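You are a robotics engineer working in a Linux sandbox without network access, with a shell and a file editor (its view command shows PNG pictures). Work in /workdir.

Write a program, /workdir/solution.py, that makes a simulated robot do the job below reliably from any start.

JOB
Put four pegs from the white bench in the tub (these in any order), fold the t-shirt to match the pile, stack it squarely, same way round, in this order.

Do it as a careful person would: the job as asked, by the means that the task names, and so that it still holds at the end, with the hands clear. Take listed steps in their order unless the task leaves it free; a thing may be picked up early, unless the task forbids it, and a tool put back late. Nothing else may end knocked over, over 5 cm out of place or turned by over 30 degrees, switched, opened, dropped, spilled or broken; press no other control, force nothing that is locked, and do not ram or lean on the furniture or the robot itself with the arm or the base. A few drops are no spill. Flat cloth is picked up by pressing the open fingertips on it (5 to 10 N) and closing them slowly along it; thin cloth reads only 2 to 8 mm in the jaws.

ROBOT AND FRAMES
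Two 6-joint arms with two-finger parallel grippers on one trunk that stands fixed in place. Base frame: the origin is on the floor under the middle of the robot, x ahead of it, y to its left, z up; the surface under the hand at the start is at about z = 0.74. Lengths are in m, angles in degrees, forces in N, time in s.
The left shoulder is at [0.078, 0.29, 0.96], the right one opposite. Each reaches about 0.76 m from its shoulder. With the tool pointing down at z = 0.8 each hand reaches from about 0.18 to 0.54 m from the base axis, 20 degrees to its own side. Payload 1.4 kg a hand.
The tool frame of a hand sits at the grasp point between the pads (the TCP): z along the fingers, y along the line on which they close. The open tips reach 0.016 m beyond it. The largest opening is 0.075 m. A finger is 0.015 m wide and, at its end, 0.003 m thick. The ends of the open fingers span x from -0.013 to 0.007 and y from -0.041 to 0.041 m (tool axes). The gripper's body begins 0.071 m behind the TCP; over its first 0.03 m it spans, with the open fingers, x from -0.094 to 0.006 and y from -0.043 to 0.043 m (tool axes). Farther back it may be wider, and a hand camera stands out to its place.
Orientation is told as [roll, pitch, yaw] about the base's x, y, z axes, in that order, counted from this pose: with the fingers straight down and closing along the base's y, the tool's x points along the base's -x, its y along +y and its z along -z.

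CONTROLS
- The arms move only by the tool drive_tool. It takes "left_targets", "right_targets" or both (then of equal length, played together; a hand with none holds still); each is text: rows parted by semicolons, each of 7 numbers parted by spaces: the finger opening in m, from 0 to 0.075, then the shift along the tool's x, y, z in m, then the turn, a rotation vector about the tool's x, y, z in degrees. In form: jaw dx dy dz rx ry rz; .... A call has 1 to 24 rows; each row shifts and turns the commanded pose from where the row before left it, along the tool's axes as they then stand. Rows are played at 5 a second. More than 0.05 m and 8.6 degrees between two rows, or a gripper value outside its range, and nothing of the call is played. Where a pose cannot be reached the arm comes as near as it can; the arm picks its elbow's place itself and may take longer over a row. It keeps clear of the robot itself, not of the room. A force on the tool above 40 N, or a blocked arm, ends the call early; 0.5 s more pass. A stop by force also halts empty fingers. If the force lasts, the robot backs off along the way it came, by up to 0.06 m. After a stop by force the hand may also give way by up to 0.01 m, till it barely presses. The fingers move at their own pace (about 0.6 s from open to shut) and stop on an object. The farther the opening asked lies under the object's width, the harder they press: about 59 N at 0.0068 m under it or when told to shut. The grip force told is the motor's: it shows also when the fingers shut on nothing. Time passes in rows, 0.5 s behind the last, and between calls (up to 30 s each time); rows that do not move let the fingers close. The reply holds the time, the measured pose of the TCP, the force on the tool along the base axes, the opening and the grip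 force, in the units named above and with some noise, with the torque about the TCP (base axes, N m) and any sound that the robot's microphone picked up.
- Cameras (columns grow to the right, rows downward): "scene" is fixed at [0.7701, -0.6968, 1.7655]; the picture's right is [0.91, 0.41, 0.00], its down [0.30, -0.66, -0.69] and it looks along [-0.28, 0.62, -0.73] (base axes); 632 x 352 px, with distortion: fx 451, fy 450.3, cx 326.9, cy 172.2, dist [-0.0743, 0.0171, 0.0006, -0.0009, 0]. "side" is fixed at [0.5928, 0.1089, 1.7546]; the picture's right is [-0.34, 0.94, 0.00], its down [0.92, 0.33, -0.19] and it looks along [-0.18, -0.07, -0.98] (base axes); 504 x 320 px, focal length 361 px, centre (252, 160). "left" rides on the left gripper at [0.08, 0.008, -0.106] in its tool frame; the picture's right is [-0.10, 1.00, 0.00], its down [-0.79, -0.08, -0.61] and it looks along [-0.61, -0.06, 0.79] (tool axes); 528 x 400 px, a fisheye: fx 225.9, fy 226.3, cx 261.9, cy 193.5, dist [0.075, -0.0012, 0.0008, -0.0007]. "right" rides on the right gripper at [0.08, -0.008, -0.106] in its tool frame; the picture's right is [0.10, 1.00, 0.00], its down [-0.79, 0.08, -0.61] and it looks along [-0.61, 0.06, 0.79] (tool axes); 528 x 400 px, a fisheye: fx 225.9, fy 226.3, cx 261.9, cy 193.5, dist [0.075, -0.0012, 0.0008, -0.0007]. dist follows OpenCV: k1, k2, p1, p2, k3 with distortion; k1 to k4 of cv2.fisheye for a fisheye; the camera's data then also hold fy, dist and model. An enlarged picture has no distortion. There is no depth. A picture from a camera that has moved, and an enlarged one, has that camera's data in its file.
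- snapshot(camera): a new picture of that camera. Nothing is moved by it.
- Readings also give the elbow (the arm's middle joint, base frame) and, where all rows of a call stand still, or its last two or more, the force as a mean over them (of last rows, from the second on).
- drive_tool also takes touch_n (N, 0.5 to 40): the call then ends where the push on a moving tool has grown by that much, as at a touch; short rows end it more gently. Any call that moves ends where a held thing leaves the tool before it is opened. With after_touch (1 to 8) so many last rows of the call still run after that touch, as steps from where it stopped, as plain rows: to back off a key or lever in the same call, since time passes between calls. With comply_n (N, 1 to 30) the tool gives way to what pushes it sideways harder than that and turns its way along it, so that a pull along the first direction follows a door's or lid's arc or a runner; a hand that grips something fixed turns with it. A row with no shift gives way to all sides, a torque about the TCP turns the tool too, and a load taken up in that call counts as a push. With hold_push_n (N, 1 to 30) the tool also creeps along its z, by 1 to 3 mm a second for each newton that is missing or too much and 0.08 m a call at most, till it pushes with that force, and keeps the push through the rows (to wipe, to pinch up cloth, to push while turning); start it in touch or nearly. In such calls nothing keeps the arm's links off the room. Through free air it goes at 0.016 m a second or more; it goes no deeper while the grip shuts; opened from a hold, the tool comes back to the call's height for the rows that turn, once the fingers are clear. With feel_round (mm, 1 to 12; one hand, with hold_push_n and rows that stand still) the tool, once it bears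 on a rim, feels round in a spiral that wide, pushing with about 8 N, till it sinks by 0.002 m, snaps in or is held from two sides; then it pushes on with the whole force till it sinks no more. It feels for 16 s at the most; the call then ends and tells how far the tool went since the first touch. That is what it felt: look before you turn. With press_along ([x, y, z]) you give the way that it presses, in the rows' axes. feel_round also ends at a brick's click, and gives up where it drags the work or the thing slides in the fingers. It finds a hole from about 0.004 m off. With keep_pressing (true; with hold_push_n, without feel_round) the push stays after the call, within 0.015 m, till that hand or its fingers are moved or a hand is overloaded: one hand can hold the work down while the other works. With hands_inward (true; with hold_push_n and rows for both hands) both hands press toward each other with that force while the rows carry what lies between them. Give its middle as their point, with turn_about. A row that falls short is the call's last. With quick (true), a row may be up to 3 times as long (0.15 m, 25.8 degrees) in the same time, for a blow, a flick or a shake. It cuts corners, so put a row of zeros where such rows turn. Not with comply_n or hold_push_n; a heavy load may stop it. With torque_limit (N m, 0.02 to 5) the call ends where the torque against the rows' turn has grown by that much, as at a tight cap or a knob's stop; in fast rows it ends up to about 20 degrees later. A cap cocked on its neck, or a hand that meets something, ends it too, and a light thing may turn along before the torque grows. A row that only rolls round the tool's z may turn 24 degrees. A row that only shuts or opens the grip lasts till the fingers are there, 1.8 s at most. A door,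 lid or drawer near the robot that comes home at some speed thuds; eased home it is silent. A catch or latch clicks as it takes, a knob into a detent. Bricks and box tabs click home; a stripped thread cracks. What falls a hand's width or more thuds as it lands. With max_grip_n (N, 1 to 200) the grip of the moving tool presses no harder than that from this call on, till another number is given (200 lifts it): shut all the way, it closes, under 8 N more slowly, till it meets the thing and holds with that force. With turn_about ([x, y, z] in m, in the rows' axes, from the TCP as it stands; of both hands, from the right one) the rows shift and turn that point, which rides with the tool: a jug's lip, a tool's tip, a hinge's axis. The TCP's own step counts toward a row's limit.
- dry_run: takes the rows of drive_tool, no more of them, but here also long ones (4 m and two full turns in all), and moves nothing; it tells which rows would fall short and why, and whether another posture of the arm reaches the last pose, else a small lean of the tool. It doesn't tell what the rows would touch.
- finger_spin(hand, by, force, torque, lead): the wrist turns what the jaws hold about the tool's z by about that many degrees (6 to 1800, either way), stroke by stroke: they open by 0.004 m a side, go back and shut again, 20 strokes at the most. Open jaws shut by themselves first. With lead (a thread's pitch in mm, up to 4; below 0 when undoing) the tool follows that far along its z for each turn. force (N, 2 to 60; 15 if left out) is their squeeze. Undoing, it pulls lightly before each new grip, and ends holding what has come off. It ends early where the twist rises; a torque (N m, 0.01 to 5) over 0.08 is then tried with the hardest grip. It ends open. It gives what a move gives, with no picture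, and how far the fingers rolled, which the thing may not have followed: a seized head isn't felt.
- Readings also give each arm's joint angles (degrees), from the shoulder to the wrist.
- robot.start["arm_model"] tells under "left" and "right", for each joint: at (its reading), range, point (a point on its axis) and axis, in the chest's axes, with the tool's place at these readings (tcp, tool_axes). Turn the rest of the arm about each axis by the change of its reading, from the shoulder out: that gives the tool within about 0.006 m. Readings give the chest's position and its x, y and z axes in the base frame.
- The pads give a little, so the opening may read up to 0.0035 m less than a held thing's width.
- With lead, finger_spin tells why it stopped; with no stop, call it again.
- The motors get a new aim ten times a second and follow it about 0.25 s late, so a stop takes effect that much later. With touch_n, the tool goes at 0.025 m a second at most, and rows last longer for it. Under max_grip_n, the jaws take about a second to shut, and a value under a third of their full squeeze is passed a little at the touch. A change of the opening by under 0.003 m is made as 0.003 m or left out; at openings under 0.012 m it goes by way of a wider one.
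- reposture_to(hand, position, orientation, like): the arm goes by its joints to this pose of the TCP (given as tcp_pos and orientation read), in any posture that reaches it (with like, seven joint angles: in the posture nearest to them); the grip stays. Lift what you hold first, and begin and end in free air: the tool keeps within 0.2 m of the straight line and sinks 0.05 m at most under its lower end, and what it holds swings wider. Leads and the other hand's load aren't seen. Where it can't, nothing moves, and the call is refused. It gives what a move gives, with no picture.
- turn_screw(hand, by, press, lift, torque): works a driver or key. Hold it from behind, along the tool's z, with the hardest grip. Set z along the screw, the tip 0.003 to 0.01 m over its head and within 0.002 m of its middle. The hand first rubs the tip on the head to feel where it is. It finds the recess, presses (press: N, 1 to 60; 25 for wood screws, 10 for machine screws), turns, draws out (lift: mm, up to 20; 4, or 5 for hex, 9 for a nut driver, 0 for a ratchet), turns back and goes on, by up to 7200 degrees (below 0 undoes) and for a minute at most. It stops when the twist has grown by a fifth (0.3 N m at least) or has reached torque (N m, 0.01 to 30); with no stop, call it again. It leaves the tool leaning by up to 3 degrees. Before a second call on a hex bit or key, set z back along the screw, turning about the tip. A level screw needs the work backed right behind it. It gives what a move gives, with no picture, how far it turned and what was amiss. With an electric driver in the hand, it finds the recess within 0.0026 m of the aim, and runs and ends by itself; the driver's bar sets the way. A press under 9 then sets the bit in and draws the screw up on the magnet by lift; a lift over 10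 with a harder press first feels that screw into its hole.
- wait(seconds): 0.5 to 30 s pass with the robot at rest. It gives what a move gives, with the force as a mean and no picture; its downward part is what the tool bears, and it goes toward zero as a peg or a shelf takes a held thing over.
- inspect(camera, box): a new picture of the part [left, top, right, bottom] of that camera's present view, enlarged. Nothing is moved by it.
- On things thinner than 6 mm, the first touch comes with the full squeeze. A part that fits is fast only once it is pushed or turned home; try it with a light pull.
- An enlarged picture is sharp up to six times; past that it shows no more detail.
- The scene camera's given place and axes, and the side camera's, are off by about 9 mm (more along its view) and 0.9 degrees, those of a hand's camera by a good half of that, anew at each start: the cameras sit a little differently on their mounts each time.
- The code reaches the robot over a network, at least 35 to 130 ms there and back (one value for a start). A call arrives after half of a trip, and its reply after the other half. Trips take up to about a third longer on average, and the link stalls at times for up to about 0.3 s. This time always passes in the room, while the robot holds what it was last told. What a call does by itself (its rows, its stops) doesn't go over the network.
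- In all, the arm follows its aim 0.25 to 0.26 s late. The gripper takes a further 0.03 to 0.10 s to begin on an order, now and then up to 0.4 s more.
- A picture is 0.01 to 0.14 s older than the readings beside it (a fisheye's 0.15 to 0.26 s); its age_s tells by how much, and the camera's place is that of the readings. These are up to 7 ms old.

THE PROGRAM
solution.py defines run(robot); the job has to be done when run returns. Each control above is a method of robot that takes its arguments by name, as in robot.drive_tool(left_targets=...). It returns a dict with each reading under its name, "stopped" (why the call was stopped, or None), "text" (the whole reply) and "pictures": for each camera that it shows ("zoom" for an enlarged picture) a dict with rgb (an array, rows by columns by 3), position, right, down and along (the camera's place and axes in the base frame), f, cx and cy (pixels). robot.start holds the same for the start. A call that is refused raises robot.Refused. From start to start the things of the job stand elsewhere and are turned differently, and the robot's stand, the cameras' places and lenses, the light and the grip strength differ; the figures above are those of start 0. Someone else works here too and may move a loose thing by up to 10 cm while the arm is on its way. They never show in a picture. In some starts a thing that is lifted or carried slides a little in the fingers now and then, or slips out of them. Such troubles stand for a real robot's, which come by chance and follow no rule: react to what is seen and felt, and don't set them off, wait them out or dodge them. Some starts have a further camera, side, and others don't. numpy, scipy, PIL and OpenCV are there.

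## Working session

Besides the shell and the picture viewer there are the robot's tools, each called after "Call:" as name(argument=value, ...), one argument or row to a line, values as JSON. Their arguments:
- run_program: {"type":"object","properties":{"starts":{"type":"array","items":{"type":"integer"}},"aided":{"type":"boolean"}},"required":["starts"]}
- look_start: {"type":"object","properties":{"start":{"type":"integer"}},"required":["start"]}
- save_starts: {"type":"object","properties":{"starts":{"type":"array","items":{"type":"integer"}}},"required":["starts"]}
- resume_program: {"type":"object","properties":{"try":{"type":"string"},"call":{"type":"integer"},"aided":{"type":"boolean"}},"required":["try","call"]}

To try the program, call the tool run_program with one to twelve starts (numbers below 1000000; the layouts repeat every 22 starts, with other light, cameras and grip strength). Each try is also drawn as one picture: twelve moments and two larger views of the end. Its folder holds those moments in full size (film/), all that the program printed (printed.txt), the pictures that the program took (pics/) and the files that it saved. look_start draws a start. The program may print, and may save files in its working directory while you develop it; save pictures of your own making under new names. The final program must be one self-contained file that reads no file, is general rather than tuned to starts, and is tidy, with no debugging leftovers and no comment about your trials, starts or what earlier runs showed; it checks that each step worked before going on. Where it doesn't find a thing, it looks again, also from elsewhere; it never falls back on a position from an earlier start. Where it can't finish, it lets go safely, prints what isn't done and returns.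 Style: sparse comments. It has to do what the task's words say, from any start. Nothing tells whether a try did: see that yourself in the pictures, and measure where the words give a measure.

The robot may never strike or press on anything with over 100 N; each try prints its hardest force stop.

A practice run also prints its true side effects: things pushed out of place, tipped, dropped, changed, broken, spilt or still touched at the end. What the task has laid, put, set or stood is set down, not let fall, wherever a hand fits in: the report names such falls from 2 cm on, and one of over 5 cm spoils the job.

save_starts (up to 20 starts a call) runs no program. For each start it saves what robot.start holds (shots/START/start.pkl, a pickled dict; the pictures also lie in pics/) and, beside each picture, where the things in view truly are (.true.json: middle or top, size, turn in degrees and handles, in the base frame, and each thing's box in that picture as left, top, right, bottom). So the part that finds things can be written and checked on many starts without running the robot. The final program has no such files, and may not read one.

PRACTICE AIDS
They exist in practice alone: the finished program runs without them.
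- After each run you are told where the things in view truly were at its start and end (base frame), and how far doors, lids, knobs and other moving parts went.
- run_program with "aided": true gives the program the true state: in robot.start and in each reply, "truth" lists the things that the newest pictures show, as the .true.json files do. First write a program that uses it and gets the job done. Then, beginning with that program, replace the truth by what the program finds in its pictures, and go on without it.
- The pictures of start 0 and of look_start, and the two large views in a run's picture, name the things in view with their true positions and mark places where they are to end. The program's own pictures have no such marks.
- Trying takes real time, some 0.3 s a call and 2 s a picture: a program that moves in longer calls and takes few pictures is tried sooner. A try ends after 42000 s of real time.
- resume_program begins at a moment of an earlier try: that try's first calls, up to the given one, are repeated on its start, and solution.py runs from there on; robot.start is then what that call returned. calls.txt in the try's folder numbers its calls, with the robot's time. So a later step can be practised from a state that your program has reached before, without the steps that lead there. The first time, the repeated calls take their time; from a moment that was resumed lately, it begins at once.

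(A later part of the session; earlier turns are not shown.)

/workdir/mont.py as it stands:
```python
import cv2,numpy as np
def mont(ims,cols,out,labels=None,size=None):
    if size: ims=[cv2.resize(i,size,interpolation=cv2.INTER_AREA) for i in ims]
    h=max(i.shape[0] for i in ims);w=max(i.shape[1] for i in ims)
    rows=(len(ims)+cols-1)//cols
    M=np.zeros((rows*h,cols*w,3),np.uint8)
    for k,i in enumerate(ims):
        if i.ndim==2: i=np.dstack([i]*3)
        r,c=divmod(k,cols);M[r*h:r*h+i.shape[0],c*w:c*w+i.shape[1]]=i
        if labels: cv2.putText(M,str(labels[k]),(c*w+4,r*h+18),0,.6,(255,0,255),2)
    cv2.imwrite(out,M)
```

```bash
cd /workdir && cat sim/cloth.py sim/bot.py sim/world.py dev.py
```

```text
import numpy as np, cv2
from scipy.spatial import Delaunay
from scipy.sparse.csgraph import dijkstra
from scipy.sparse import coo_matrix
from jit import Mod
SRC='''
def vt():
    p=P[i0];a=P[i1];ab=P[i2]-a;ac=P[i3]-a;ap=p-a
    d1=dot(ab,ap);d2=dot(ac,ap);bb=dot(ab,ab);bc=dot(ab,ac);cc=dot(ac,ac)
    den=1.0/max(bb*cc-bc*bc,1e-14);s=(cc*d1-bc*d2)*den;t=(bb*d2-bc*d1)*den
    if s<0.0 or t<0.0 or s+t>1.0:
        s1=min(max(d1/bb,0.0),1.0);t2=min(max(d2/cc,0.0),1.0);ee_=bb+cc-bc-bc;g=d2-d1-bc+bb;t3=min(max(g/ee_,0.0),1.0)
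        f1=s1*(s1*bb-d1-d1);f2=t2*(t2*cc-d2-d2);f3=bb-d1-d1+t3*(t3*ee_-g-g)
        if f1<=f2 and f1<=f3: s=s1;t=0.0
        elif f2<=f3: s=0.0;t=t2
        else: s=1.0-t3;t=t3
    d=ap-ab*s-ac*t;w0=1.0;w1=s+t-1.0;w2=-s;w3=-t;inner=1
def ee():
    a=P[i0];ab=P[i1]-a;p=P[i2];ac=P[i3]-p;ap=a-p
    bb=dot(ab,ab);cc=dot(ac,ac);bc=dot(ab,ac);d1=dot(ab,ap);d2=dot(ac,ap)
    s=min(max((bc*d2-d1*cc)/max(bb*cc-bc*bc,1e-13),0.0),1.0);t=min(max((bc*s+d2)/cc,0.0),1.0);s=min(max((bc*t-d1)/bb,0.0),1.0)
    d=ap+ab*s-ac*t;w0=1.0-s;w1=s;w2=t-1.0;w3=-t;inner=0
    if min(min(s,t),1.0-max(s,t))>0.04: inner=1
def add():
    if dot(d,d)<REACH2 and nc<MAXC:
        C[nc,0]=i0;C[nc,1]=i1;C[nc,2]=i2;C[nc,3]=i3;NEXT[nc]=0;nc+=1
def broad():
    nc=0
    for i in range(N):
        k=0;q=P[i];B0[i]=q
        for j in range(N):
            r=P[j]-q
            if not anyless(NEARV,abs(r)):
                if dot(r,r)<NEAR2 and k<400: NB[i,k]=j;k+=1
        NN[i]=k
    for i in range(NT):
        LO[i]=min(P[T[i,0]],min(P[T[i,1]],P[T[i,2]]))-REACH;HI[i]=max(P[T[i,0]],max(P[T[i,1]],P[T[i,2]]))+REACH
    for i0 in range(N):
        q=P[i0]
        for k in range(NN[i0]):
            j=NB[i0,k]
            for m in range(TS[j],TS[j+1]):
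                if anyless(q,LO[m])|anyless(HI[m],q): continue
                i1=T[m,0];i2=T[m,1];i3=T[m,2]
                if i0!=i1 and i0!=i2 and i0!=i3: vt();add()
    nvt=nc
    for i in range(NE):
        LO[i]=min(P[E[i,0]],P[E[i,1]]);HI[i]=max(P[E[i,0]],P[E[i,1]])+REACH
    for i in range(NE):
        i0=E[i,0];i1=E[i,1];lo=LO[i];hi=HI[i]
        for k in range(NN[i0]):
            j=NB[i0,k]
            if j<=i0 or j==i1: continue
            for m in range(ES[j],ES[j+1]):
                if anyless(hi,LO[m])|anyless(HI[m],lo): continue
                i2=j;i3=E[m,1]
                if i3!=i1: ee();add()
def narrow():
    na=0
    for c in range(nc):
        if NEXT[c]>tick: continue
        i0=C[c,0];i1=C[c,1];i2=C[c,2];i3=C[c,3]
        if c<nvt: vt()
        else: ee()
        l=sqrt(dot(d,d))+1e-9;r=V[i0]*w0+V[i1]*w1+V[i2]*w2+V[i3]*w3;sp=sqrt(dot(r,r))*h
        if l>TH+0.0007+sp*2.0:
            NEXT[c]=tick+int((l-TH)/(sp+0.00025));continue
        if inner==0:
            NEXT[c]=tick+min(int(0.002/(sp+0.0002)),8);continue
        w=w0*w0*W[i0]+w1*w1*W[i1]+w2*w2*W[i2]+w3*w3*W[i3]
        if w<0.25: continue
        A[na]=c;AN[na]=d/l;AW[na]=w0*EX+w1*EY+w2*EZ+w3*EW;AI[na]=1.0/w;AT[na]=min(l+0.0002,TH);na+=1
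def contacts():
    for k in range(na):
        c=A[k];i0=C[c,0];i1=C[c,1];i2=C[c,2];i3=C[c,3];w=AW[k];w0=w.x;w1=w.y;w2=w.z;w3=w.w;n=AN[k]
        d=X[i0]*w0+X[i1]*w1+X[i2]*w2+X[i3]*w3;pen=AT[k]-dot(d,n)
        if pen<=0.0: continue
        r=d-(P[i0]*w0+P[i1]*w1+P[i2]*w2+P[i3]*w3);r=r-n*dot(r,n)
        q=(n*pen-r*min(mu*pen/sqrt(dot(r,r)+1e-20),1.0))*AI[k]
        X[i0]+=q*w0*W[i0];X[i1]+=q*w1*W[i1];X[i2]+=q*w2*W[i2];X[i3]+=q*w3*W[i3]
def push():
    r=x-P[i];r=r-n*dot(r,n);x=x+n*pen-r*min(fr*pen/sqrt(dot(r,r)+1e-20),1.0)
def world():
    for i in range(N):
        if W[i]==0.0: continue
        x=X[i]
        for j in range(ncap):
            a=CAP[j,0];r=x-a
            if anyless(CAPV,abs(r)): continue
            ab=CAP[j,1];s=min(max(dot(r,ab)/dot(ab,ab),0.0),1.0);r=r-ab*s;l=sqrt(dot(r,r))+1e-9;pen=CAP[j,2].x+CAP[j,2].y*s-l
            if pen>0.0: x=x+r*(min(pen,0.0006)/l)
        for j in range(nbox):
            r=x-BOX[j,0];hi=BOX[j,3]
            if r.z>hi.z: continue
            q=dot(r,BOX[j,1])*EX+dot(r,BOX[j,2])*EY+r*EZ;g=hi-abs(q)
            if anyless(g,ZERO): continue
            fr=BOX[j,4]
            if g.z<=min(g.x,g.y): pen=g.z;n=EZ*(q.z/abs(q.z))
            elif g.x<g.y: pen=g.x;n=BOX[j,1]*(q.x/abs(q.x));fr=0.1
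            else: pen=g.y;n=BOX[j,2]*(q.y/abs(q.y));fr=0.1
            push();TOUCH[j]+=1
        X[i]=x
def edges():
    for k in range(NE):
        i0=EO[k,0];i1=EO[k,1];d=X[i1]-X[i0];l=sqrt(dot(d,d))+1e-9;g=l-EL[k];w0=W[i0];w1=W[i1]
        d=d*(max(g,g*soft)/(l*(w0+w1+alpha)));X[i0]+=d*w0;X[i1]-=d*w1
def pins():
    for k in range(npin):
        i0=PV[k,0];i1=PV[k,1];i2=PV[k,2];w=PB[k];w0=w.x;w1=w.y;w2=w.z
        q=(PC[k]-X[i0]*w0-X[i1]*w1-X[i2]*w2)/dot(w,w);X[i0]+=q*w0;X[i1]+=q*w1;X[i2]+=q*w2
def step():
    for it in range(nstep):
        for k in range(npin): PC[k]+=(PG[k]-PC[k])/float(nstep-it)
        far=0.0
        for i in range(N):
            x=X[i];P[i]=x;r=x-B0[i];far=max(far,dot(r,r))
            if W[i]==0.0: X[i]=x+(G[i]-x)/float(nstep-it)
            else:
                v=V[i];n=NRM[i];s=dot(v,n);v=(v-n*(s*abs(s)*drag*h)-EZ*9.81*h)*(1.0-damp*h);X[i]=x+v*h*min(2.0/sqrt(dot(v,v)+1e-9),1.0)
        if (tick&1)==0:
            if tick>=fresh+60 or (far>MOVE2 and tick>=fresh+10): broad();fresh=tick
            narrow()
        for k in range(NH):
            i0=H[k,0];i1=H[k,1];i2=H[k,2];i3=H[k,3];w=HK[k];w0=w.x;w1=w.y;w2=w.z;w3=w.w;x=X[i0]
            q=((X[i1]-x)*w1+(X[i2]-x)*w2+(X[i3]-x)*w3)*bend+(V[i0]*w0+V[i1]*w1+V[i2]*w2+V[i3]*w3)*visc
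            X[i0]-=q*w0*W[i0];X[i1]-=q*w1*W[i1];X[i2]-=q*w2*W[i2];X[i3]-=q*w3*W[i3]
        pins();edges();pins();edges();pins();world();contacts();world();contacts();world()
        for i in range(N): V[i]=(X[i]-P[i])/h
        tick+=1
def raster():
    for m in range(nrt):
        i0=RT[m,0];i1=RT[m,1];i2=RT[m,2];a=RP[i0];ab=RP[i1]-a;ac=RP[i2]-a;lo=min(a,min(RP[i1],RP[i2]));hi=max(a,max(RP[i1],RP[i2]))
        den=ab.x*ac.y-ab.y*ac.x
        if lo.x<-5000.0 or abs(den)<1e-6: continue
        for j in range(max(int(lo.y)+1,0),min(int(hi.y)+1,rh)):
            for i in range(max(int(lo.x)+1,0),min(int(hi.x)+1,rw)):
                d1=float(i)-a.x;d2=float(j)-a.y;s=(d1*ac.y-d2*ac.x)/den;t=(d2*ab.x-d1*ab.y)/den
                if min(min(s,t),1.0-s-t)<-0.0001: continue
                l=a.z+ab.z*s+ac.z*t;k=j*rw+i
                if l<ZB[k]: ZB[k]=l;ID[k]=m;AB[k]=RA[i0]*(1.0-s-t)+RA[i1]*s+RA[i2]*t
'''
def mesh(sp=.025):
    half=[(0,.46,0),(.177,.46,1),(.175,.197,1),(.211,.208,0),(.269,.116,1),(.151,.041,1),(.055,0,0),(.03,.016,0),(0,.02,0)]
    B=[]
    for k,(a,b) in enumerate(zip(half,half[1:])):
        n=max(1,round(np.hypot(a[0]-b[0],a[1]-b[1])/sp))
        for i in range(n): B.append((a[0]+(b[0]-a[0])*i/n,a[1]+(b[1]-a[1])*i/n,a[2] or(i==0 and k>0 and half[k-1][2])))
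    B=np.array(B+[half[-1]]+[(-u,d,s) for u,d,s in B[:0:-1]],float);poly=B[:,:2].astype(np.float32)
    I=[((i+j%2/2)*sp,.46-j*sp*.866) for j in range(30) for i in range(-15,15)];I=[p for p in I if cv2.pointPolygonTest(poly,p,True)>.48*sp]
    U=np.vstack([B[:,:2],I]);T=Delaunay(U).simplices;cr=lambda a,b:a[...,0]*b[...,1]-a[...,1]*b[...,0]
    T=np.array([t for t in T if cv2.pointPolygonTest(poly,tuple(U[t].mean(0)),True)>.0012])
    seam=np.r_[B[:,2]>0,np.zeros(len(I),bool)];twin=np.arange(len(U));twin[~seam]=len(U)+np.arange((~seam).sum())
    face=np.r_[np.where(seam,0,1),-np.ones((~seam).sum())];TB=twin[T][:,::-1];TB=TB[(TB>=len(U)).any(1)]
    return np.vstack([U,U[~seam]]),np.vstack([T,TB]),face,np.r_[np.ones(len(T),bool),np.zeros(len(TB),bool)]
class Cloth:
    def __init__(s,c=.016,mu=.5,soft=.01,sp=.025):
        s.U,T,s.face,front=mesh(sp);U=s.U;N=s.N=len(U)
        T=np.array([np.roll(t,-t.argmin()) for t in T]);o=np.argsort(T[:,0],kind='stable');T=s.T=T[o];s.front=front[o]
        ed={}
        for t,f in zip(T,s.front):
            for k in range(3): ed.setdefault(tuple(sorted((t[k],t[k-1]))),[]).append((t[k-2],f))
        E=s.E=np.array(sorted(ed));H=[];K=[]
        area=lambda a,b,c:abs(np.linalg.det([U[b]-U[a],U[c]-U[a]]))/2
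        cot=lambda a,b,c:(U[b]-U[a])@(U[c]-U[a])/(2*area(a,b,c))
        for(a,b),o in ed.items():
            for f in(0,1):
                w=[v for v,g in o if g==f]
                if len(w)==2:
                    p,q=w;k=np.array([cot(b,a,p)+cot(b,a,q),cot(a,b,p)+cot(a,b,q),-cot(a,b,p)-cot(b,a,p),-cot(a,b,q)-cot(b,a,q)])
                    H.append((a,b,p,q));K.append(k/np.sqrt(area(a,b,p)+area(a,b,q)))
        m=s.m=Mod();f,i=np.float32,np.int32;MC=200000;A=m.array
        for k in('X','P','V','G','B0','NRM'): setattr(s,k,A(k,N,f,1))
        s.W=A('W',N,f);s.W[:]=1;A('T',T.shape,i)[:]=T;A('E',E.shape,i)[:]=E;A('NB',(N,400),i);A('NN',N,i)
        rng=np.random.default_rng(0);EO=E[rng.permutation(len(E))];A('EO',E.shape,i)[:]=EO;A('EL',len(E),f)[:]=np.linalg.norm(U[EO[:,0]]-U[EO[:,1]],axis=1)
        A('TS',N+1,i)[:]=np.searchsorted(T[:,0],np.arange(N+1));A('ES',N+1,i)[:]=np.searchsorted(E[:,0],np.arange(N+1))
        o=rng.permutation(len(H));A('H',(len(H),4),i)[:]=np.array(H)[o];A('HK',len(H),f,1)[:]=np.array(K)[o];A('LO',len(E),f,1);A('HI',len(E),f,1)
        A('C',(MC,4),i);A('NEXT',MC,i);A('A',MC,i);A('AN',MC,f,1);A('AW',MC,f,1);A('AI',MC,f);A('AT',MC,f)
        s.PV=A('PV',(64,3),i);s.PB=A('PB',64,f,1);s.PC=A('PC',64,f,1);s.PG=A('PG',64,f,1)
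        s.CAP=A('CAP',(16,3),f,1);s.BOX=A('BOX',(8,5),f,1);s.TOUCH=A('TOUCH',8,i)
        s.RT=A('RT',(20000,3),i);s.RP=A('RP',20000,f,1);s.RA=A('RA',20000,f,1);s.ZB=A('ZB',700000,f);s.ID=A('ID',700000,i);s.AB=A('AB',700000,f,1)
        s.h=h=.001;av=sum(area(*t) for t in T)/N
        m.set(npin=0,i0=0,i1=0,i2=0,i3=0,nc=0,tick=0,fresh=-99,nstep=1,ncap=0,nbox=0,h=h,mu=mu,soft=soft,alpha=.2,drag=1.5,damp=1.5,x=0.,fr=0.,nrt=0,rh=0,rw=0,bend=c**3*9.81/av*h*h,visc=2e-9)
        R=.009
        m.compile(SRC,N=N,NT=len(T),NE=len(E),NH=len(H),MAXC=MC,TH=.0025,REACH=R,REACH2=R*R,MOVE2=.004**2,NEARV=.056,NEAR2=.056**2,CAPV=.13,ZERO=0.,
                  EX=(1.,0.,0.,0.),EY=(0.,1.,0.,0.),EZ=(0.,0.,1.,0.),EW=(0.,0.,0.,1.))
        D=np.linalg.norm(U[:,None]-U,axis=2);s.geo=dijkstra(np.where((D<.06)&(s.face[:,None]*s.face>=0),D,0))
    def boxes(s,L):
        for k,(c,yaw,half,mu) in enumerate(L):
            a=np.radians(yaw);s.BOX[k,:4,:3]=[c,[np.cos(a),np.sin(a),0],[-np.sin(a),np.cos(a),0],np.array(half)+.0012];s.BOX[k,4]=mu
        s.m.set(nbox=len(L))
    def place(s,X): s.X[:,:3]=X;s.V[:]=0;s.W[:]=1;s.m.set(fresh=-99,tick=0)
    def flat(s,xy,yaw,up=1,z=.746):
        a=np.radians(yaw);ax=np.array([np.cos(a),np.sin(a)]);side=np.array([ax[1],-ax[0]])*up
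        s.place(np.c_[np.array(xy)+s.U[:,:1]*side+(.23-s.U[:,1:])*ax,z+.002*s.face*up])
    def normals(s):
        X=s.X[:,:3];n=np.cross(X[s.T[:,1]]-X[s.T[:,0]],X[s.T[:,2]]-X[s.T[:,0]])*np.where(s.front,1,-1)[:,None]
        N=np.stack([np.bincount(s.T.ravel(),np.repeat(n[:,k],3),s.N) for k in range(3)],1);return N/(np.linalg.norm(N,axis=1,keepdims=True)+1e-12)
    def run(s,n):
        s.NRM[:,:3]=s.normals();s.m.set(nstep=n);s.m.step()
    def draw(s,pix,depth,attr,T,w,h):
        n=len(pix);s.RP[:n,:2]=pix;s.RP[:n,2]=depth;s.RA[:n]=attr;s.RT[:len(T)]=T;s.ZB[:w*h]=99;s.ID[:w*h]=-1;s.m.set(nrt=len(T),rw=int(w),rh=int(h));s.m.raster()
        return s.ZB[:w*h].reshape(h,w),s.ID[:w*h].reshape(h,w),s.AB[:w*h].reshape(h,w,4)
    def picture(s,res=.003,box=(.15,.85,-.75,.4),tilt=0):
        X=s.X[:,:3].astype(float);a=np.radians(tilt);xm=(box[0]+box[1])/2;x=xm+(X[:,0]-xm)*np.cos(a)+(X[:,2]-.74-.2*np.sin(a))*np.sin(a);dep=2-X[:,2]*np.cos(a)+X[:,0]*np.sin(a)
        Z,I,A=s.draw(np.c_[(box[3]-X[:,1])/res,(box[1]-x)/res],dep,np.c_[s.U,.45+.55*abs(s.normals()@[-.3,.35,.89]),X[:,2]],s.T,int((box[3]-box[2])/res),int((box[1]-box[0])/res))
        return np.where((I>=0)[...,None],s.colour(Z,I,A,.008/res),215).astype(np.uint8)[...,::-1].copy()
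    def colour(s,Z,I,A,blur):
        tex=cv2.remap(TEX,(A[...,0]+.3)*1000,A[...,1]*1000+np.where(s.front[np.minimum(I,len(s.T)-1)],0,500).astype(np.float32),cv2.INTER_LINEAR)
        m=(I>=0).astype(np.float32);B=cv2.GaussianBlur(Z*m,(0,0),blur)/(cv2.GaussianBlur(m,(0,0),blur)+1e-6)
        return tex*(A[...,2]*np.clip(1-(Z-B)*70,.45,1))[...,None]
TEX=np.zeros((1000,600,3),np.uint8);TEX[:]=(48,120,118)
def fish(im,cx,cy,k=1.):
    for dx,dy,col in((8,-38,(215,215,200)),(-8,0,(205,170,60)),(6,37,(215,215,200))):
        x,y=cx+dx*k,cy+dy*k;cv2.ellipse(im,(int(x-11*k),int(y)),(int(57*k),int(17*k)),0,0,360,col,-1)
        cv2.fillPoly(im,[(np.array([[38,0],[68,-17],[60,0],[68,17]])*k+[x,y]).astype(np.int32)],col)
fish(TEX,300,152);cv2.ellipse(TEX,(300,0),(62,55),0,0,180,(30,85,85),3)
# stand-in robot: kinematic arms, local cloth, simple cameras
import sys,pickle,json,glob,os
sys.path[:0]=['/workdir','/workdir/sim']
for _f in('a_kin','b_cam'): exec(compile(open(f'/workdir/src/{_f}.py').read(),f'/workdir/src/{_f}.py','exec'))
from cloth import Cloth,fish
from mont import mont
PILETEX=np.zeros((250,220,3),np.uint8);PILETEX[:]=(48,120,118);fish(PILETEX,110,170,1.15);cv2.ellipse(PILETEX,(110,0),(62,55),0,0,180,(30,85,85),3)
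class Rig:
    """cloth + two floating grippers"""
    def __init__(s,near=.27,pile=((.48,-.58),0),seed=0,left=.55,byaw=0,**kw):
        s.c=Cloth(**kw);s.rng=np.random.default_rng(seed);s.near=near;s.pile=Frame(*pile);s.t=0;s.awake=1.;s.film=[];s.every=None;s.depth=None;s.tub=None;s.pegs=[];s.got={}
        s.bench=Frame(Frame((0,0),byaw).world([near+.42,left-.72]),byaw);s.setboxes()
        s.cmd={h:[np.array([.3,SIGN[h]*.3,1.3]),DOWNWARD.copy(),OPEN] for h in HANDS};s.p={h:list(v) for h,v in s.cmd.items()};s.f={h:s.cmd[h][0].copy() for h in HANDS}
        s.pin={h:[] for h in HANDS};s.closing={h:False for h in HANDS};s.ten=np.zeros(3);s.geo=9;s.press={h:0 for h in HANDS}
    def setboxes(s): s.c.boxes([(at(s.bench.origin,.64),s.bench.yaw,[.42,.72,.1],.5),(at(s.pile.origin,.72),s.pile.yaw,[.122,.1075,.061],.6),([0,0,.87],0,[.125,.38,.03],.3)]+([(at(s.tub.origin,.72),s.tub.yaw,[.065,.055,.07],.3)] if s.tub else []))
    def layers(s,xy):
        X=s.c.X[:,:3].astype(float);T=s.c.T;a=X[T[:,0],:2];u=X[T[:,1],:2]-a;v=X[T[:,2],:2]-a;d=xy-a;den=u[:,0]*v[:,1]-u[:,1]*v[:,0]+1e-15
        p=(d[:,0]*v[:,1]-d[:,1]*v[:,0])/den;q=(u[:,0]*d[:,1]-u[:,1]*d[:,0])/den;B=np.c_[1-p-q,p,q]
        return sorted([(B[t]@X[T[t],2],t,B[t],(u[t],v[t],den[t])) for t in np.where(B.min(1)>=0)[0]],key=lambda l:-l[0])
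    def floor(s,xy): return .781 if (abs(s.pile.local(xy))<[.122,.1075]).all() else .74
    def grab(s,h):
        pos,ax,jaw=s.p[h];F=s.hf(h);z=(pos+ax[:,2]*TIP)[2]
        for f in s.pegs+[s.tub]:
            if f and((z<.756 and(abs(f.local(F.origin))<[.035,.015]).all()) if f is not s.tub else(z<.785 and abs((abs(f.local(F.origin))-[.065,.055]).max())<.018)):
                s.got[h]=(f,F.local(f.origin),f.yaw-F.yaw,.0027 if f is s.tub else .014);return
        tips=[pos+ax[:,2]*TIP+ax[:,1]*k*jaw/2 for k in(-1,0,1)]
        L=[[l for l in s.layers(t[:2]) if l[0]>t[2]-.012] for t in tips];n=[len(l) for l in L]
        if max(n)==0: return
        if min(n[0],n[2])==0 and max(n[0],n[2])>0: k=0 if n[0] else 2;take=s.depth or 8
        else: k=1 if n[1] else 0;take=s.depth or s.rng.choice([2,2,3,4])
        for i,(z,t,b,(u,v,den)) in enumerate(L[k][:take]):
            d=ax[:2,0]*.006;p=(d[0]*v[1]-d[1]*v[0])/den;q=(u[0]*d[1]-u[1]*d[0])/den;db=np.array([-p-q,p,q])
            for e in((-1,1) if abs(db).max()<.45 else(0,)):
                w=b+e*db;x=w@s.c.X[s.c.T[t],:3];o=ax.T@(x-pos)-[0,(k-1)*jaw/2,0]
                s.pin[h].append(dict(v=s.c.T[t],w=w,o=o,k=k-1,i=i,end=np.array([e*.006,0,TIP-.002])+[0,(k-1)*-.003*i,-.003*(min(take,n[k])-1-i)*(k==1)]))
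        if all(s.pin.values()):
            s.geo=min(max(norm(a['w']@s.c.U[a['v']]-b['w']@s.c.U[b['v']]),a['w']@s.c.geo[np.ix_(a['v'],b['v'])]@b['w']-.005) for a in s.pin['left'] for b in s.pin['right'])
    def hf(s,h): p,a,_=s.p[h];return Frame(p+a[:,2]*TIP,heading(a[:,1]))
    def rigid(s):
        for h,(f,xy,yaw,w) in list(s.got.items()):
            R=[(g,f.local(g.origin),g.yaw-f.yaw) for g in s.pegs if f is s.tub and norm(g.origin-f.origin)<.055];F=s.hf(h);f.__init__(F.world(xy),F.yaw+yaw)
            for g,o,y in R: g.__init__(f.world(o),f.yaw+y)
            if s.cmd[h][2]>w+.004 and s.cmd[h][2]>s.p[h][2]: del s.got[h];s.setboxes()
        for h in HANDS:
            p,a,j=s.p[h];t=p+a[:,2]*TIP;d=t[:2]-s.__dict__.setdefault('lt',{}).get(h,t)[:2];s.lt[h]=t;L=s.pile.local(t);g=np.array([.122,.1075])-abs(L)
            if s.pin[h] or t[2]>.785: continue
            for f in s.pegs:
                if h not in s.got and j<.008 and t[2]<.755 and(abs(f.local(t))<[.039,.01]).all(): f.origin=f.origin+d
            if g.min()>.02 and s.press[h]>2: pass
            elif t[2]<.775 and -.008<g.min()<.02: k=g.argmin();n=-s.pile.axes[k]*np.sign(L[k]);d=d*(d@n>0)
            else: continue
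            on=(abs(s.pile.local(s.c.X[:,:2]))<.14).all(1).mean()>.8;s.pile.origin=s.pile.origin+d;s.setboxes()
            if on: s.c.X[:,:2]+=d
    def held(s,h): return np.mean([p['w']@s.c.U[p['v']] for p in s.pin[h][:2]],0) if s.pin[h] else None
    def tick(s):
        c=s.c;s.t+=.025;pos={}
        for h in HANDS:
            s.f[h]=s.f[h]+(s.cmd[h][0]-s.f[h])*.2;pos[h]=s.f[h].copy();ax=s.p[h][1]=s.p[h][1]@turn(turn_of(s.p[h][1].T@s.cmd[h][1])*.2)
            low=pos[h]+ax[:,2]*TIP;pen=s.floor(low)+.002-(low[2]-abs(ax[2,1])*s.p[h][2]/2-abs(ax[2,0])*.008);s.press[h]=max(pen,0)*500;pos[h][2]+=max(pen,0)
        d=pos['left']-pos['right'];T=max(norm(d)-s.geo,0)/(2/500+1/600) if all(s.pin.values()) else 0;s.ten=unit(d)*T
        for h in HANDS:
            s.p[h][0]=pos[h]-SIGN[h]*s.ten/500;j=s.p[h][2];g=s.cmd[h][2]
            if g<j-.002 and not s.closing[h] and not s.pin[h]: s.closing[h]=True;s.grab(h)
            if g>=j-1e-4: s.closing[h]=False
            if g>j+.002 and j>.012 and s.pin[h]: s.pin[h]=[];s.awake=1.5
            s.p[h][2]=j+np.clip(g-j,-.0015 if s.pin[h] else -.003,.003)
        n=0;s.rigid()
        for h in HANDS:
            p,ax,j=s.p[h]
            for q in s.pin[h]:
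                q['o']+=np.clip(q['end']-q['o'],-.0006,.0006);c.PV[n]=q['v'];c.PB[n,:3]=q['w'];c.PC[n]=q['w']@c.X[q['v']];c.PG[n,:3]=p+ax@(q['o']+[0,q['k']*j/2,0]);n+=1
        k=0
        for h in HANDS:
            p,ax,j=s.p[h]
            for a,b,r0,r1 in([[-.012,j/2,-.025],[-.04,j/2,-.07],.008,.03],[[-.012,-j/2,-.025],[-.04,-j/2,-.07],.008,.03],[[-.044,0,-.1],[-.044,0,-.17],.045,.04],[[.087,0,-.116],[0,0,-.118],.018,.01]):
                if norm(c.X[:,:3]-p-ax@a).min()<.09: c.CAP[k,:,:3]=[p+ax@a,ax@(np.array(b)-a),[r0,r1-r0,0]];k+=1
        if n: s.awake=1.5
        if s.awake>0: s.awake-=.025;c.m.set(npin=n,ncap=k);c.run(25)
        if s.every and int(s.t/s.every)!=int((s.t-.025)/s.every) and s.awake>0: s.snap()
    def snap(s,label=None,tilt=0,res=.004):
        box=(.13,.87,-.78,.42);im=s.c.picture(res,box,tilt);P=lambda p:(int((box[3]-p[1])/res),int((box[1]-p[0])/res))
        if not tilt:
            for f,hx,hy in[(s.pile,.122,.1075),(s.bench,.42,.72)]+([(s.tub,.065,.055)] if s.tub else []):
                cv2.polylines(im,[np.array([P(f.world([a*hx,b*hy])) for a,b in((1,1),(1,-1),(-1,-1),(-1,1))])],True,(60,60,200))
            for h in HANDS:
                if s.p[h][0][2]<1.0 or s.pin[h]: cv2.circle(im,P(s.p[h][0]),3,(255,0,0) if h=='left' else(0,0,255),-1)
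        s.film.append((im,label or '%.0f'%s.t))
    def show(s,out='/workdir/v/a.png',cols=6): mont([f[0] for f in s.film],cols,out,[f[1] for f in s.film])
    def move(s,goals,secs):
        a={h:list(s.cmd[h]) for h in goals};n=max(1,round(secs/.025));r={h:turn_of(a[h][1].T@g[1]) for h,g in goals.items()}
        for i in range(1,n+1):
            for h,g in goals.items(): s.cmd[h]=[a[h][0]+(g[0]-a[h][0])*i/n,a[h][1]@turn(r[h]*i/n),g[2] if len(g)>2 else a[h][2]]
            s.tick()
    def point(s,u,d):
        c=s.c;D=norm(c.U-[u,d]);k=np.argsort(D)[:6];A=np.c_[c.U[k]-[u,d],np.ones(6)];return np.linalg.lstsq(A,c.X[k,:3].astype(float),rcond=None)[0][2]
    def score(s,frame=None):
        L=(frame or s.pile).local(s.c.X[:,:2]);lo,hi=L.min(0),L.max(0);neck=s.point(0,.03);top=s.layers(s.point(0,.07)[:2])
        m=np.zeros((400,400),np.uint8)
        for t in s.c.T: cv2.fillConvexPoly(m,(L[t]*500+200).round().astype(np.int32),1)
        (cx,cy),(a,b),ang=cv2.minAreaRect(L.astype(np.float32));sw=abs(wrap(ang,180))>45
        return dict(edges=(np.r_[hi,-lo]-[.122,.1075]*2).round(3).tolist(),size=np.round([b,a] if sw else[a,b],3).tolist(),yaw=round(wrap(ang,90)),fill=round(float(m.sum()*4e-6/((a+.002)*(b+.002))),2),neck=(frame or s.pile).local(neck).round(3).tolist(),
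                    up=bool(top and s.c.front[top[0][1]] and s.c.U[s.c.T[top[0][1]],1].mean()<.12),z=np.percentile(s.c.X[:,2],[0,100]).round(3).tolist())
class Bot(Rig):
    class Refused(Exception): pass
    def __init__(s,sid,err=.003,noside=False,**kw):
        Rig.__init__(s,**kw);S=pickle.load(open(f'/workdir/shots/{sid}/start.pkl','rb'));s.S=S;s.issues=[]
        s.arm={h:Arm(h,S['arm_model'][h],np.array(S['chest position'])) for h in HANDS};s.cam={k:dict(v) for k,v in S['pictures'].items() if not(noside and k=='side')};s.mount={}
        for h in HANDS:
            p,a=s.arm[h].tcp0,s.arm[h].axes0;s.cmd[h]=[p,a,OPEN];s.p[h]=[p,a,OPEN];s.f[h]=p;v=View(s.cam[h],h);s.mount[h]=(a.T@(v.pos-p),a.T@v.axes)
        s.off={k:s.rng.normal(0,err,3) for k in s.cam};s.start=dict(S,pictures=s.cam)
    def reply(s,text='',stopped=None,pictures={}):
        o={'time_s':s.t,'text':text,'stopped':stopped,'pictures':pictures,'chest position':s.S['chest position']}
        for h in HANDS:
            p,a,j=s.p[h];q=s.arm[h].solve(p,a)[0];n=len({x['i'] for x in s.pin[h]})
            o.update({h+'_tcp_pos':p.tolist(),h+'_orientation':Rotation.from_matrix(a@DOWNWARD).as_euler('xyz',degrees=True).tolist(),h+'_gripper_width':max(j,.0021*n,s.got[h][3] if h in s.got else 0),h+'_grasp_force':59*(j<.002),
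                      h+'_contact_force':(-SIGN[h]*s.ten+UP*s.press[h]+s.rng.normal(0,1,3)).tolist(),h+'_joint angles':np.insert(q,2,0).tolist()})
        return o
    def drive_tool(s,quick=False,**k):
        R={h:np.array([[float(x) for x in r.split()] for r in k[h+'_targets'].split(';')]) for h in HANDS if h+'_targets' in k};n=len(next(iter(R.values())));assert n<=24;text=''
        for i in range(n):
            G={}
            for h,r in R.items():
                r=r[i];m=3 if quick else 1
                if norm(r[1:4])>.05*m or norm(r[4:])>8.6*m: raise s.Refused(f'row too long {h} {i} {r}')
                p,a,j=s.cmd[h];G[h]=(p+a@r[1:4],a@turn(r[4:]),r[0])
            Q={h:s.arm[h].solve(*G.get(h,s.cmd[h])[:2]) for h in HANDS};B=[s.arm[h].balls(Q[h][0],s.p[h][2]) for h in HANDS]
            bad=[h+' limit '+str(Q[h][0].round()) for h in R if Q[h][1].min()<-.5]
            d=(norm(B[0][:,None,:3]-B[1][:,:3])-B[0][:,None,3]-B[1][:,3]).min()
            if d<-.002: bad.append('meet %.3f'%d)
            for h,b in zip(HANDS,B):
                e=(norm(np.maximum(abs(b[3:,:3]-[0,0,.87])-[.125,.38,.027],0))-b[3:,3]).min()
                if e<-.003: s.issues.append(f'{s.t:.0f} {h} platform {e:.3f}')
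                if (b[:-4,2]-b[:-4,3]).min()<.738: s.issues.append(f'{s.t:.0f} {h} bench')
                if (s.bench.local(b)[:,1]+b[:,3]).max()>.75: s.issues.append(f'{s.t:.0f} {h} wall')
            if bad: text='out of reach '+str(bad);s.issues.append(f'{s.t:.0f} row {i}/{n} {text}');break
            still=all(abs(r[i,1:]).max()<1e-6 for r in R.values());dj=max(abs(G[h][2]-s.p[h][2]) for h in G)
            s.move(G,max(.2,dj/.06) if still else .2)
            if norm(s.ten)>22: s.issues.append(f'{s.t:.0f} tension {norm(s.ten):.0f}')
        s.move({},.6);return s.reply(text)
    def reposture_to(s,hand,position,orientation,like=None): s.move({hand:(np.array(position),Rotation.from_euler('xyz',orientation,degrees=True).as_matrix()@DOWNWARD)},1);return s.reply()
    def wait(s,seconds): s.move({},seconds);return s.reply()
    def camera(s,name):
        d=dict(s.cam[name])
        if name in HANDS:
            p,a,_=s.p[name];d['position']=p+a@s.mount[name][0];d['right'],d['down'],d['along']=(a@s.mount[name][1]).T
        return d
    def render(s,d,name):
        v=View(d,name);v.pos=v.pos+s.off[name];w,h=v.size;key=(name,round(d['f'],1),round(d['cx'],1),w,h);C=s.__dict__.setdefault('rays',{})
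        if key not in C: C[key]=cv2.resize(v.local_rays(np.dstack(np.meshgrid((np.arange(w//4)+.5)*w/(w//4)-.5,(np.arange(h//4)+.5)*h/(h//4)-.5))).astype(np.float32),(w,h))
        ray=C[key]@v.axes.T.astype(np.float32);rz=np.minimum(ray[...,2],-1e-3);im=np.zeros((h,w,3),np.float32);im[:]=(190,135,95);Z=np.full((h,w),9,np.float32)
        def slab(f,half,z,col):
            t=(z-v.pos[2])/rz;L=f.local(v.pos[:2]+ray[...,:2]*t[...,None]).astype(np.float32);m=(abs(L[...,0])<half[0])&(abs(L[...,1])<half[1])&(t>0);Z[m]=t[m]
            im[m]=col if col is not None else cv2.remap(PILETEX,110-L[...,1]*1000,125-L[...,0]*1000,cv2.INTER_LINEAR)[m]
        slab(s.bench,(.42,.72),.739,(205,203,198))
        for z in(.745,.763): slab(s.pile,(.122,.1075),z,(28,80,78))
        slab(s.pile,(.122,.1075),.78,None)
        if s.tub:
            for z in(.75,.79): slab(s.tub,(.065,.055),z,(175,140,25))
        for f in s.pegs: slab(f,(.039,.009),.75,(160,45,35))
        slab(Frame((0,0),0),(.125,.38),.9,(70,70,72))
        c=s.c;X=c.X[:,:3].astype(float);z,I,A=c.draw(v.project(X),norm(X-v.pos),np.c_[c.U,.45+.55*abs(c.normals()@[-.3,.35,.89]),X[:,2]],c.T,w,h);m=z<Z
        im[m]=c.colour(z,I,A,max(.6,.008*v.focal[0]/norm(X.mean(0)-v.pos)))[m];Z=np.minimum(Z,z)
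        for hand in HANDS:
            for k,b in enumerate(s.arm[hand].balls(s.arm[hand].solve(*s.p[hand][:2])[0],s.p[hand][2])):
                r=b[:3]-v.pos;l=norm(r)
                if l>.06 and r@v.axes[:,2]>0: im[(ray@(r/l).astype(np.float32)>np.sqrt(1-min(.75*b[3]/l,.99)**2))&(Z>l-b[3])]=(215,215,215) if k in(0,1,5,6,7) else(50,50,50)
        return dict(d,rgb=np.clip(cv2.GaussianBlur(im,(0,0),.6)+s.rng.normal(0,1.5,im.shape),0,255).astype(np.uint8))
    def snapshot(s,camera): s.move({},.1);return s.reply(pictures={camera:s.render(s.camera(camera),camera)})
    def inspect(s,camera,box):
        s.move({},.1);d=s.camera(camera);v=View(d,camera);l,t,r,b=box;R=v.local_rays(np.array([[l,t],[r,t],[l,b],[r,b]])-.5);xy=R[:,:2]/np.maximum(R[:,2:],.3);lo,hi=xy.min(0),xy.max(0)
        f=min((v.size/(hi-lo)).min(),v.focal[0]*6);c=v.size/2-(lo+hi)/2*f
        d={k:d[k] for k in('position','right','down','along','rgb')};d.update(f=f,cx=c[0],cy=c[1]);return s.reply(pictures={'zoom':s.render(d,camera)})
# stand-in worlds for the 22 layouts
from bot import *
def truth(s):
    T={}
    for f in glob.glob(f'/workdir/shots/{s}/pics/*.true.json'):
        for t in json.load(open(f))['things']: t.pop('box',None);T[json.dumps(t)]=t
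    return list(T.values())
NEAR={0:.27,1:.23,2:.2,4:.25,5:.14,6:.26,7:.16,8:.25,9:.22,10:.27,11:.14,12:.29,13:.12,14:.2,15:.27,16:.22,17:.26,18:.14,19:.21,20:.2,21:.16,3:.2}
PILE={16:(.416,-.532),11:(.468,-.615),14:(.479,-.642),17:(.461,-.575),18:(.396,-.473),12:(.55,-.46),0:(.6,-.6)}
def world(sid,seed=0,pegs=True,**kw):
    T=truth(sid);rng=np.random.default_rng(seed+sid);L=sid%22
    b=Bot(sid,near=NEAR[L],pile=(PILE.get(L,(.48,-.56)),rng.uniform(-18,18)),seed=seed,left=.65 if L in(21,6,1,12,16) else .47,**kw)
    b.tub=[Frame(t['top'],t['yaw']) for t in T if t['name']=='peg tub'][0]
    if pegs: b.pegs=[Frame(t['centre'],t['yaw']) for t in T if t['name']=='peg']
    else: b.tub=Frame((.48,.39),0)
    b.setboxes();c=[t['centre'] for t in T if t['name']=='teal t-shirt'][0]
    H=np.load('/workdir/sim/heaps.npy');X=H[rng.integers(len(H))].astype(float);X[:,:2]=Frame(c,rng.uniform(0,360)).world(X[:,:2]-X[:,:2].mean(0));b.c.place(X);b.awake=.2
    return b
def heap(seed):
    r=Rig(near=.1,pile=((.5,-2),0),seed=seed);g=r.rng;r.c.flat((.55,0),g.uniform(0,360),g.choice([-1,1]));h='left';r.depth=2
    for k in range(12):
        p=r.c.X[g.integers(r.c.N),:2].astype(float);G=lambda p,z,j:{h:(at(p,z),DOWNWARD,j)}
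        r.move(G(p,.9,.04),.3);r.move({},.5);r.move(G(p,.752,.04),.3);r.move({},.4);r.move(G(p,.755,0),.7);r.move(G((.55,0),1.35,0),1.2);r.move({},.8)
        r.move({h:(at((.55,0),.84),facing(g.uniform(-170,170)),0)},1.2);r.move({},.3);r.move({h:(*r.cmd[h][:2],.04)},.3);r.move(G((.55,0),1.1,.04),.8)
        if k and np.ptp(r.c.X[:,:2],axis=0).max()<.25+.01*k: break
    return r.c.X[:,:3].copy()
if __name__=='__main__':
    from multiprocessing import Pool
    H=Pool(2).map(heap,range(24));np.save('/workdir/sim/heaps.npy',H);print([(np.ptp(X,axis=0)*100).round().astype(int).tolist() for X in H])
import glob,pickle,json,sys,os
for _f in sorted(glob.glob('/workdir/src/[a-y]_*.py')): exec(compile(open(_f).read(),_f,'exec'))
from mont import mont
np.set_printoptions(precision=4,suppress=True,linewidth=170)
def start(s): return pickle.load(open(f'/workdir/shots/{s}/start.pkl','rb'))
def truth(s):
    T={}
    for f in glob.glob(f'/workdir/shots/{s}/pics/*.true.json'):
        for t in json.load(open(f))['things']:
            t.pop('box',None); T[json.dumps(t)]=t
    return list(T.values())
def load(png,name=None):
    d=json.load(open(png[:-4]+'.json'));d['rgb']=cv2.imread(png)[...,::-1]
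    return View(d,name or png.split('_')[-1][:-4])
def ortho(v,x0=-.1,x1=1.1,y0=-1,y1=.7,res=.004,z=.74):
    X,Y=np.meshgrid(np.arange(x1,x0,-res),np.arange(y1,y0,-res),indexing='ij')
    p=v.project(np.dstack([X,Y,X*0+z])).astype(np.float32)
    return cv2.remap(v.rgb,p[...,0],p[...,1],cv2.INTER_LINEAR)[...,::-1].copy()
```

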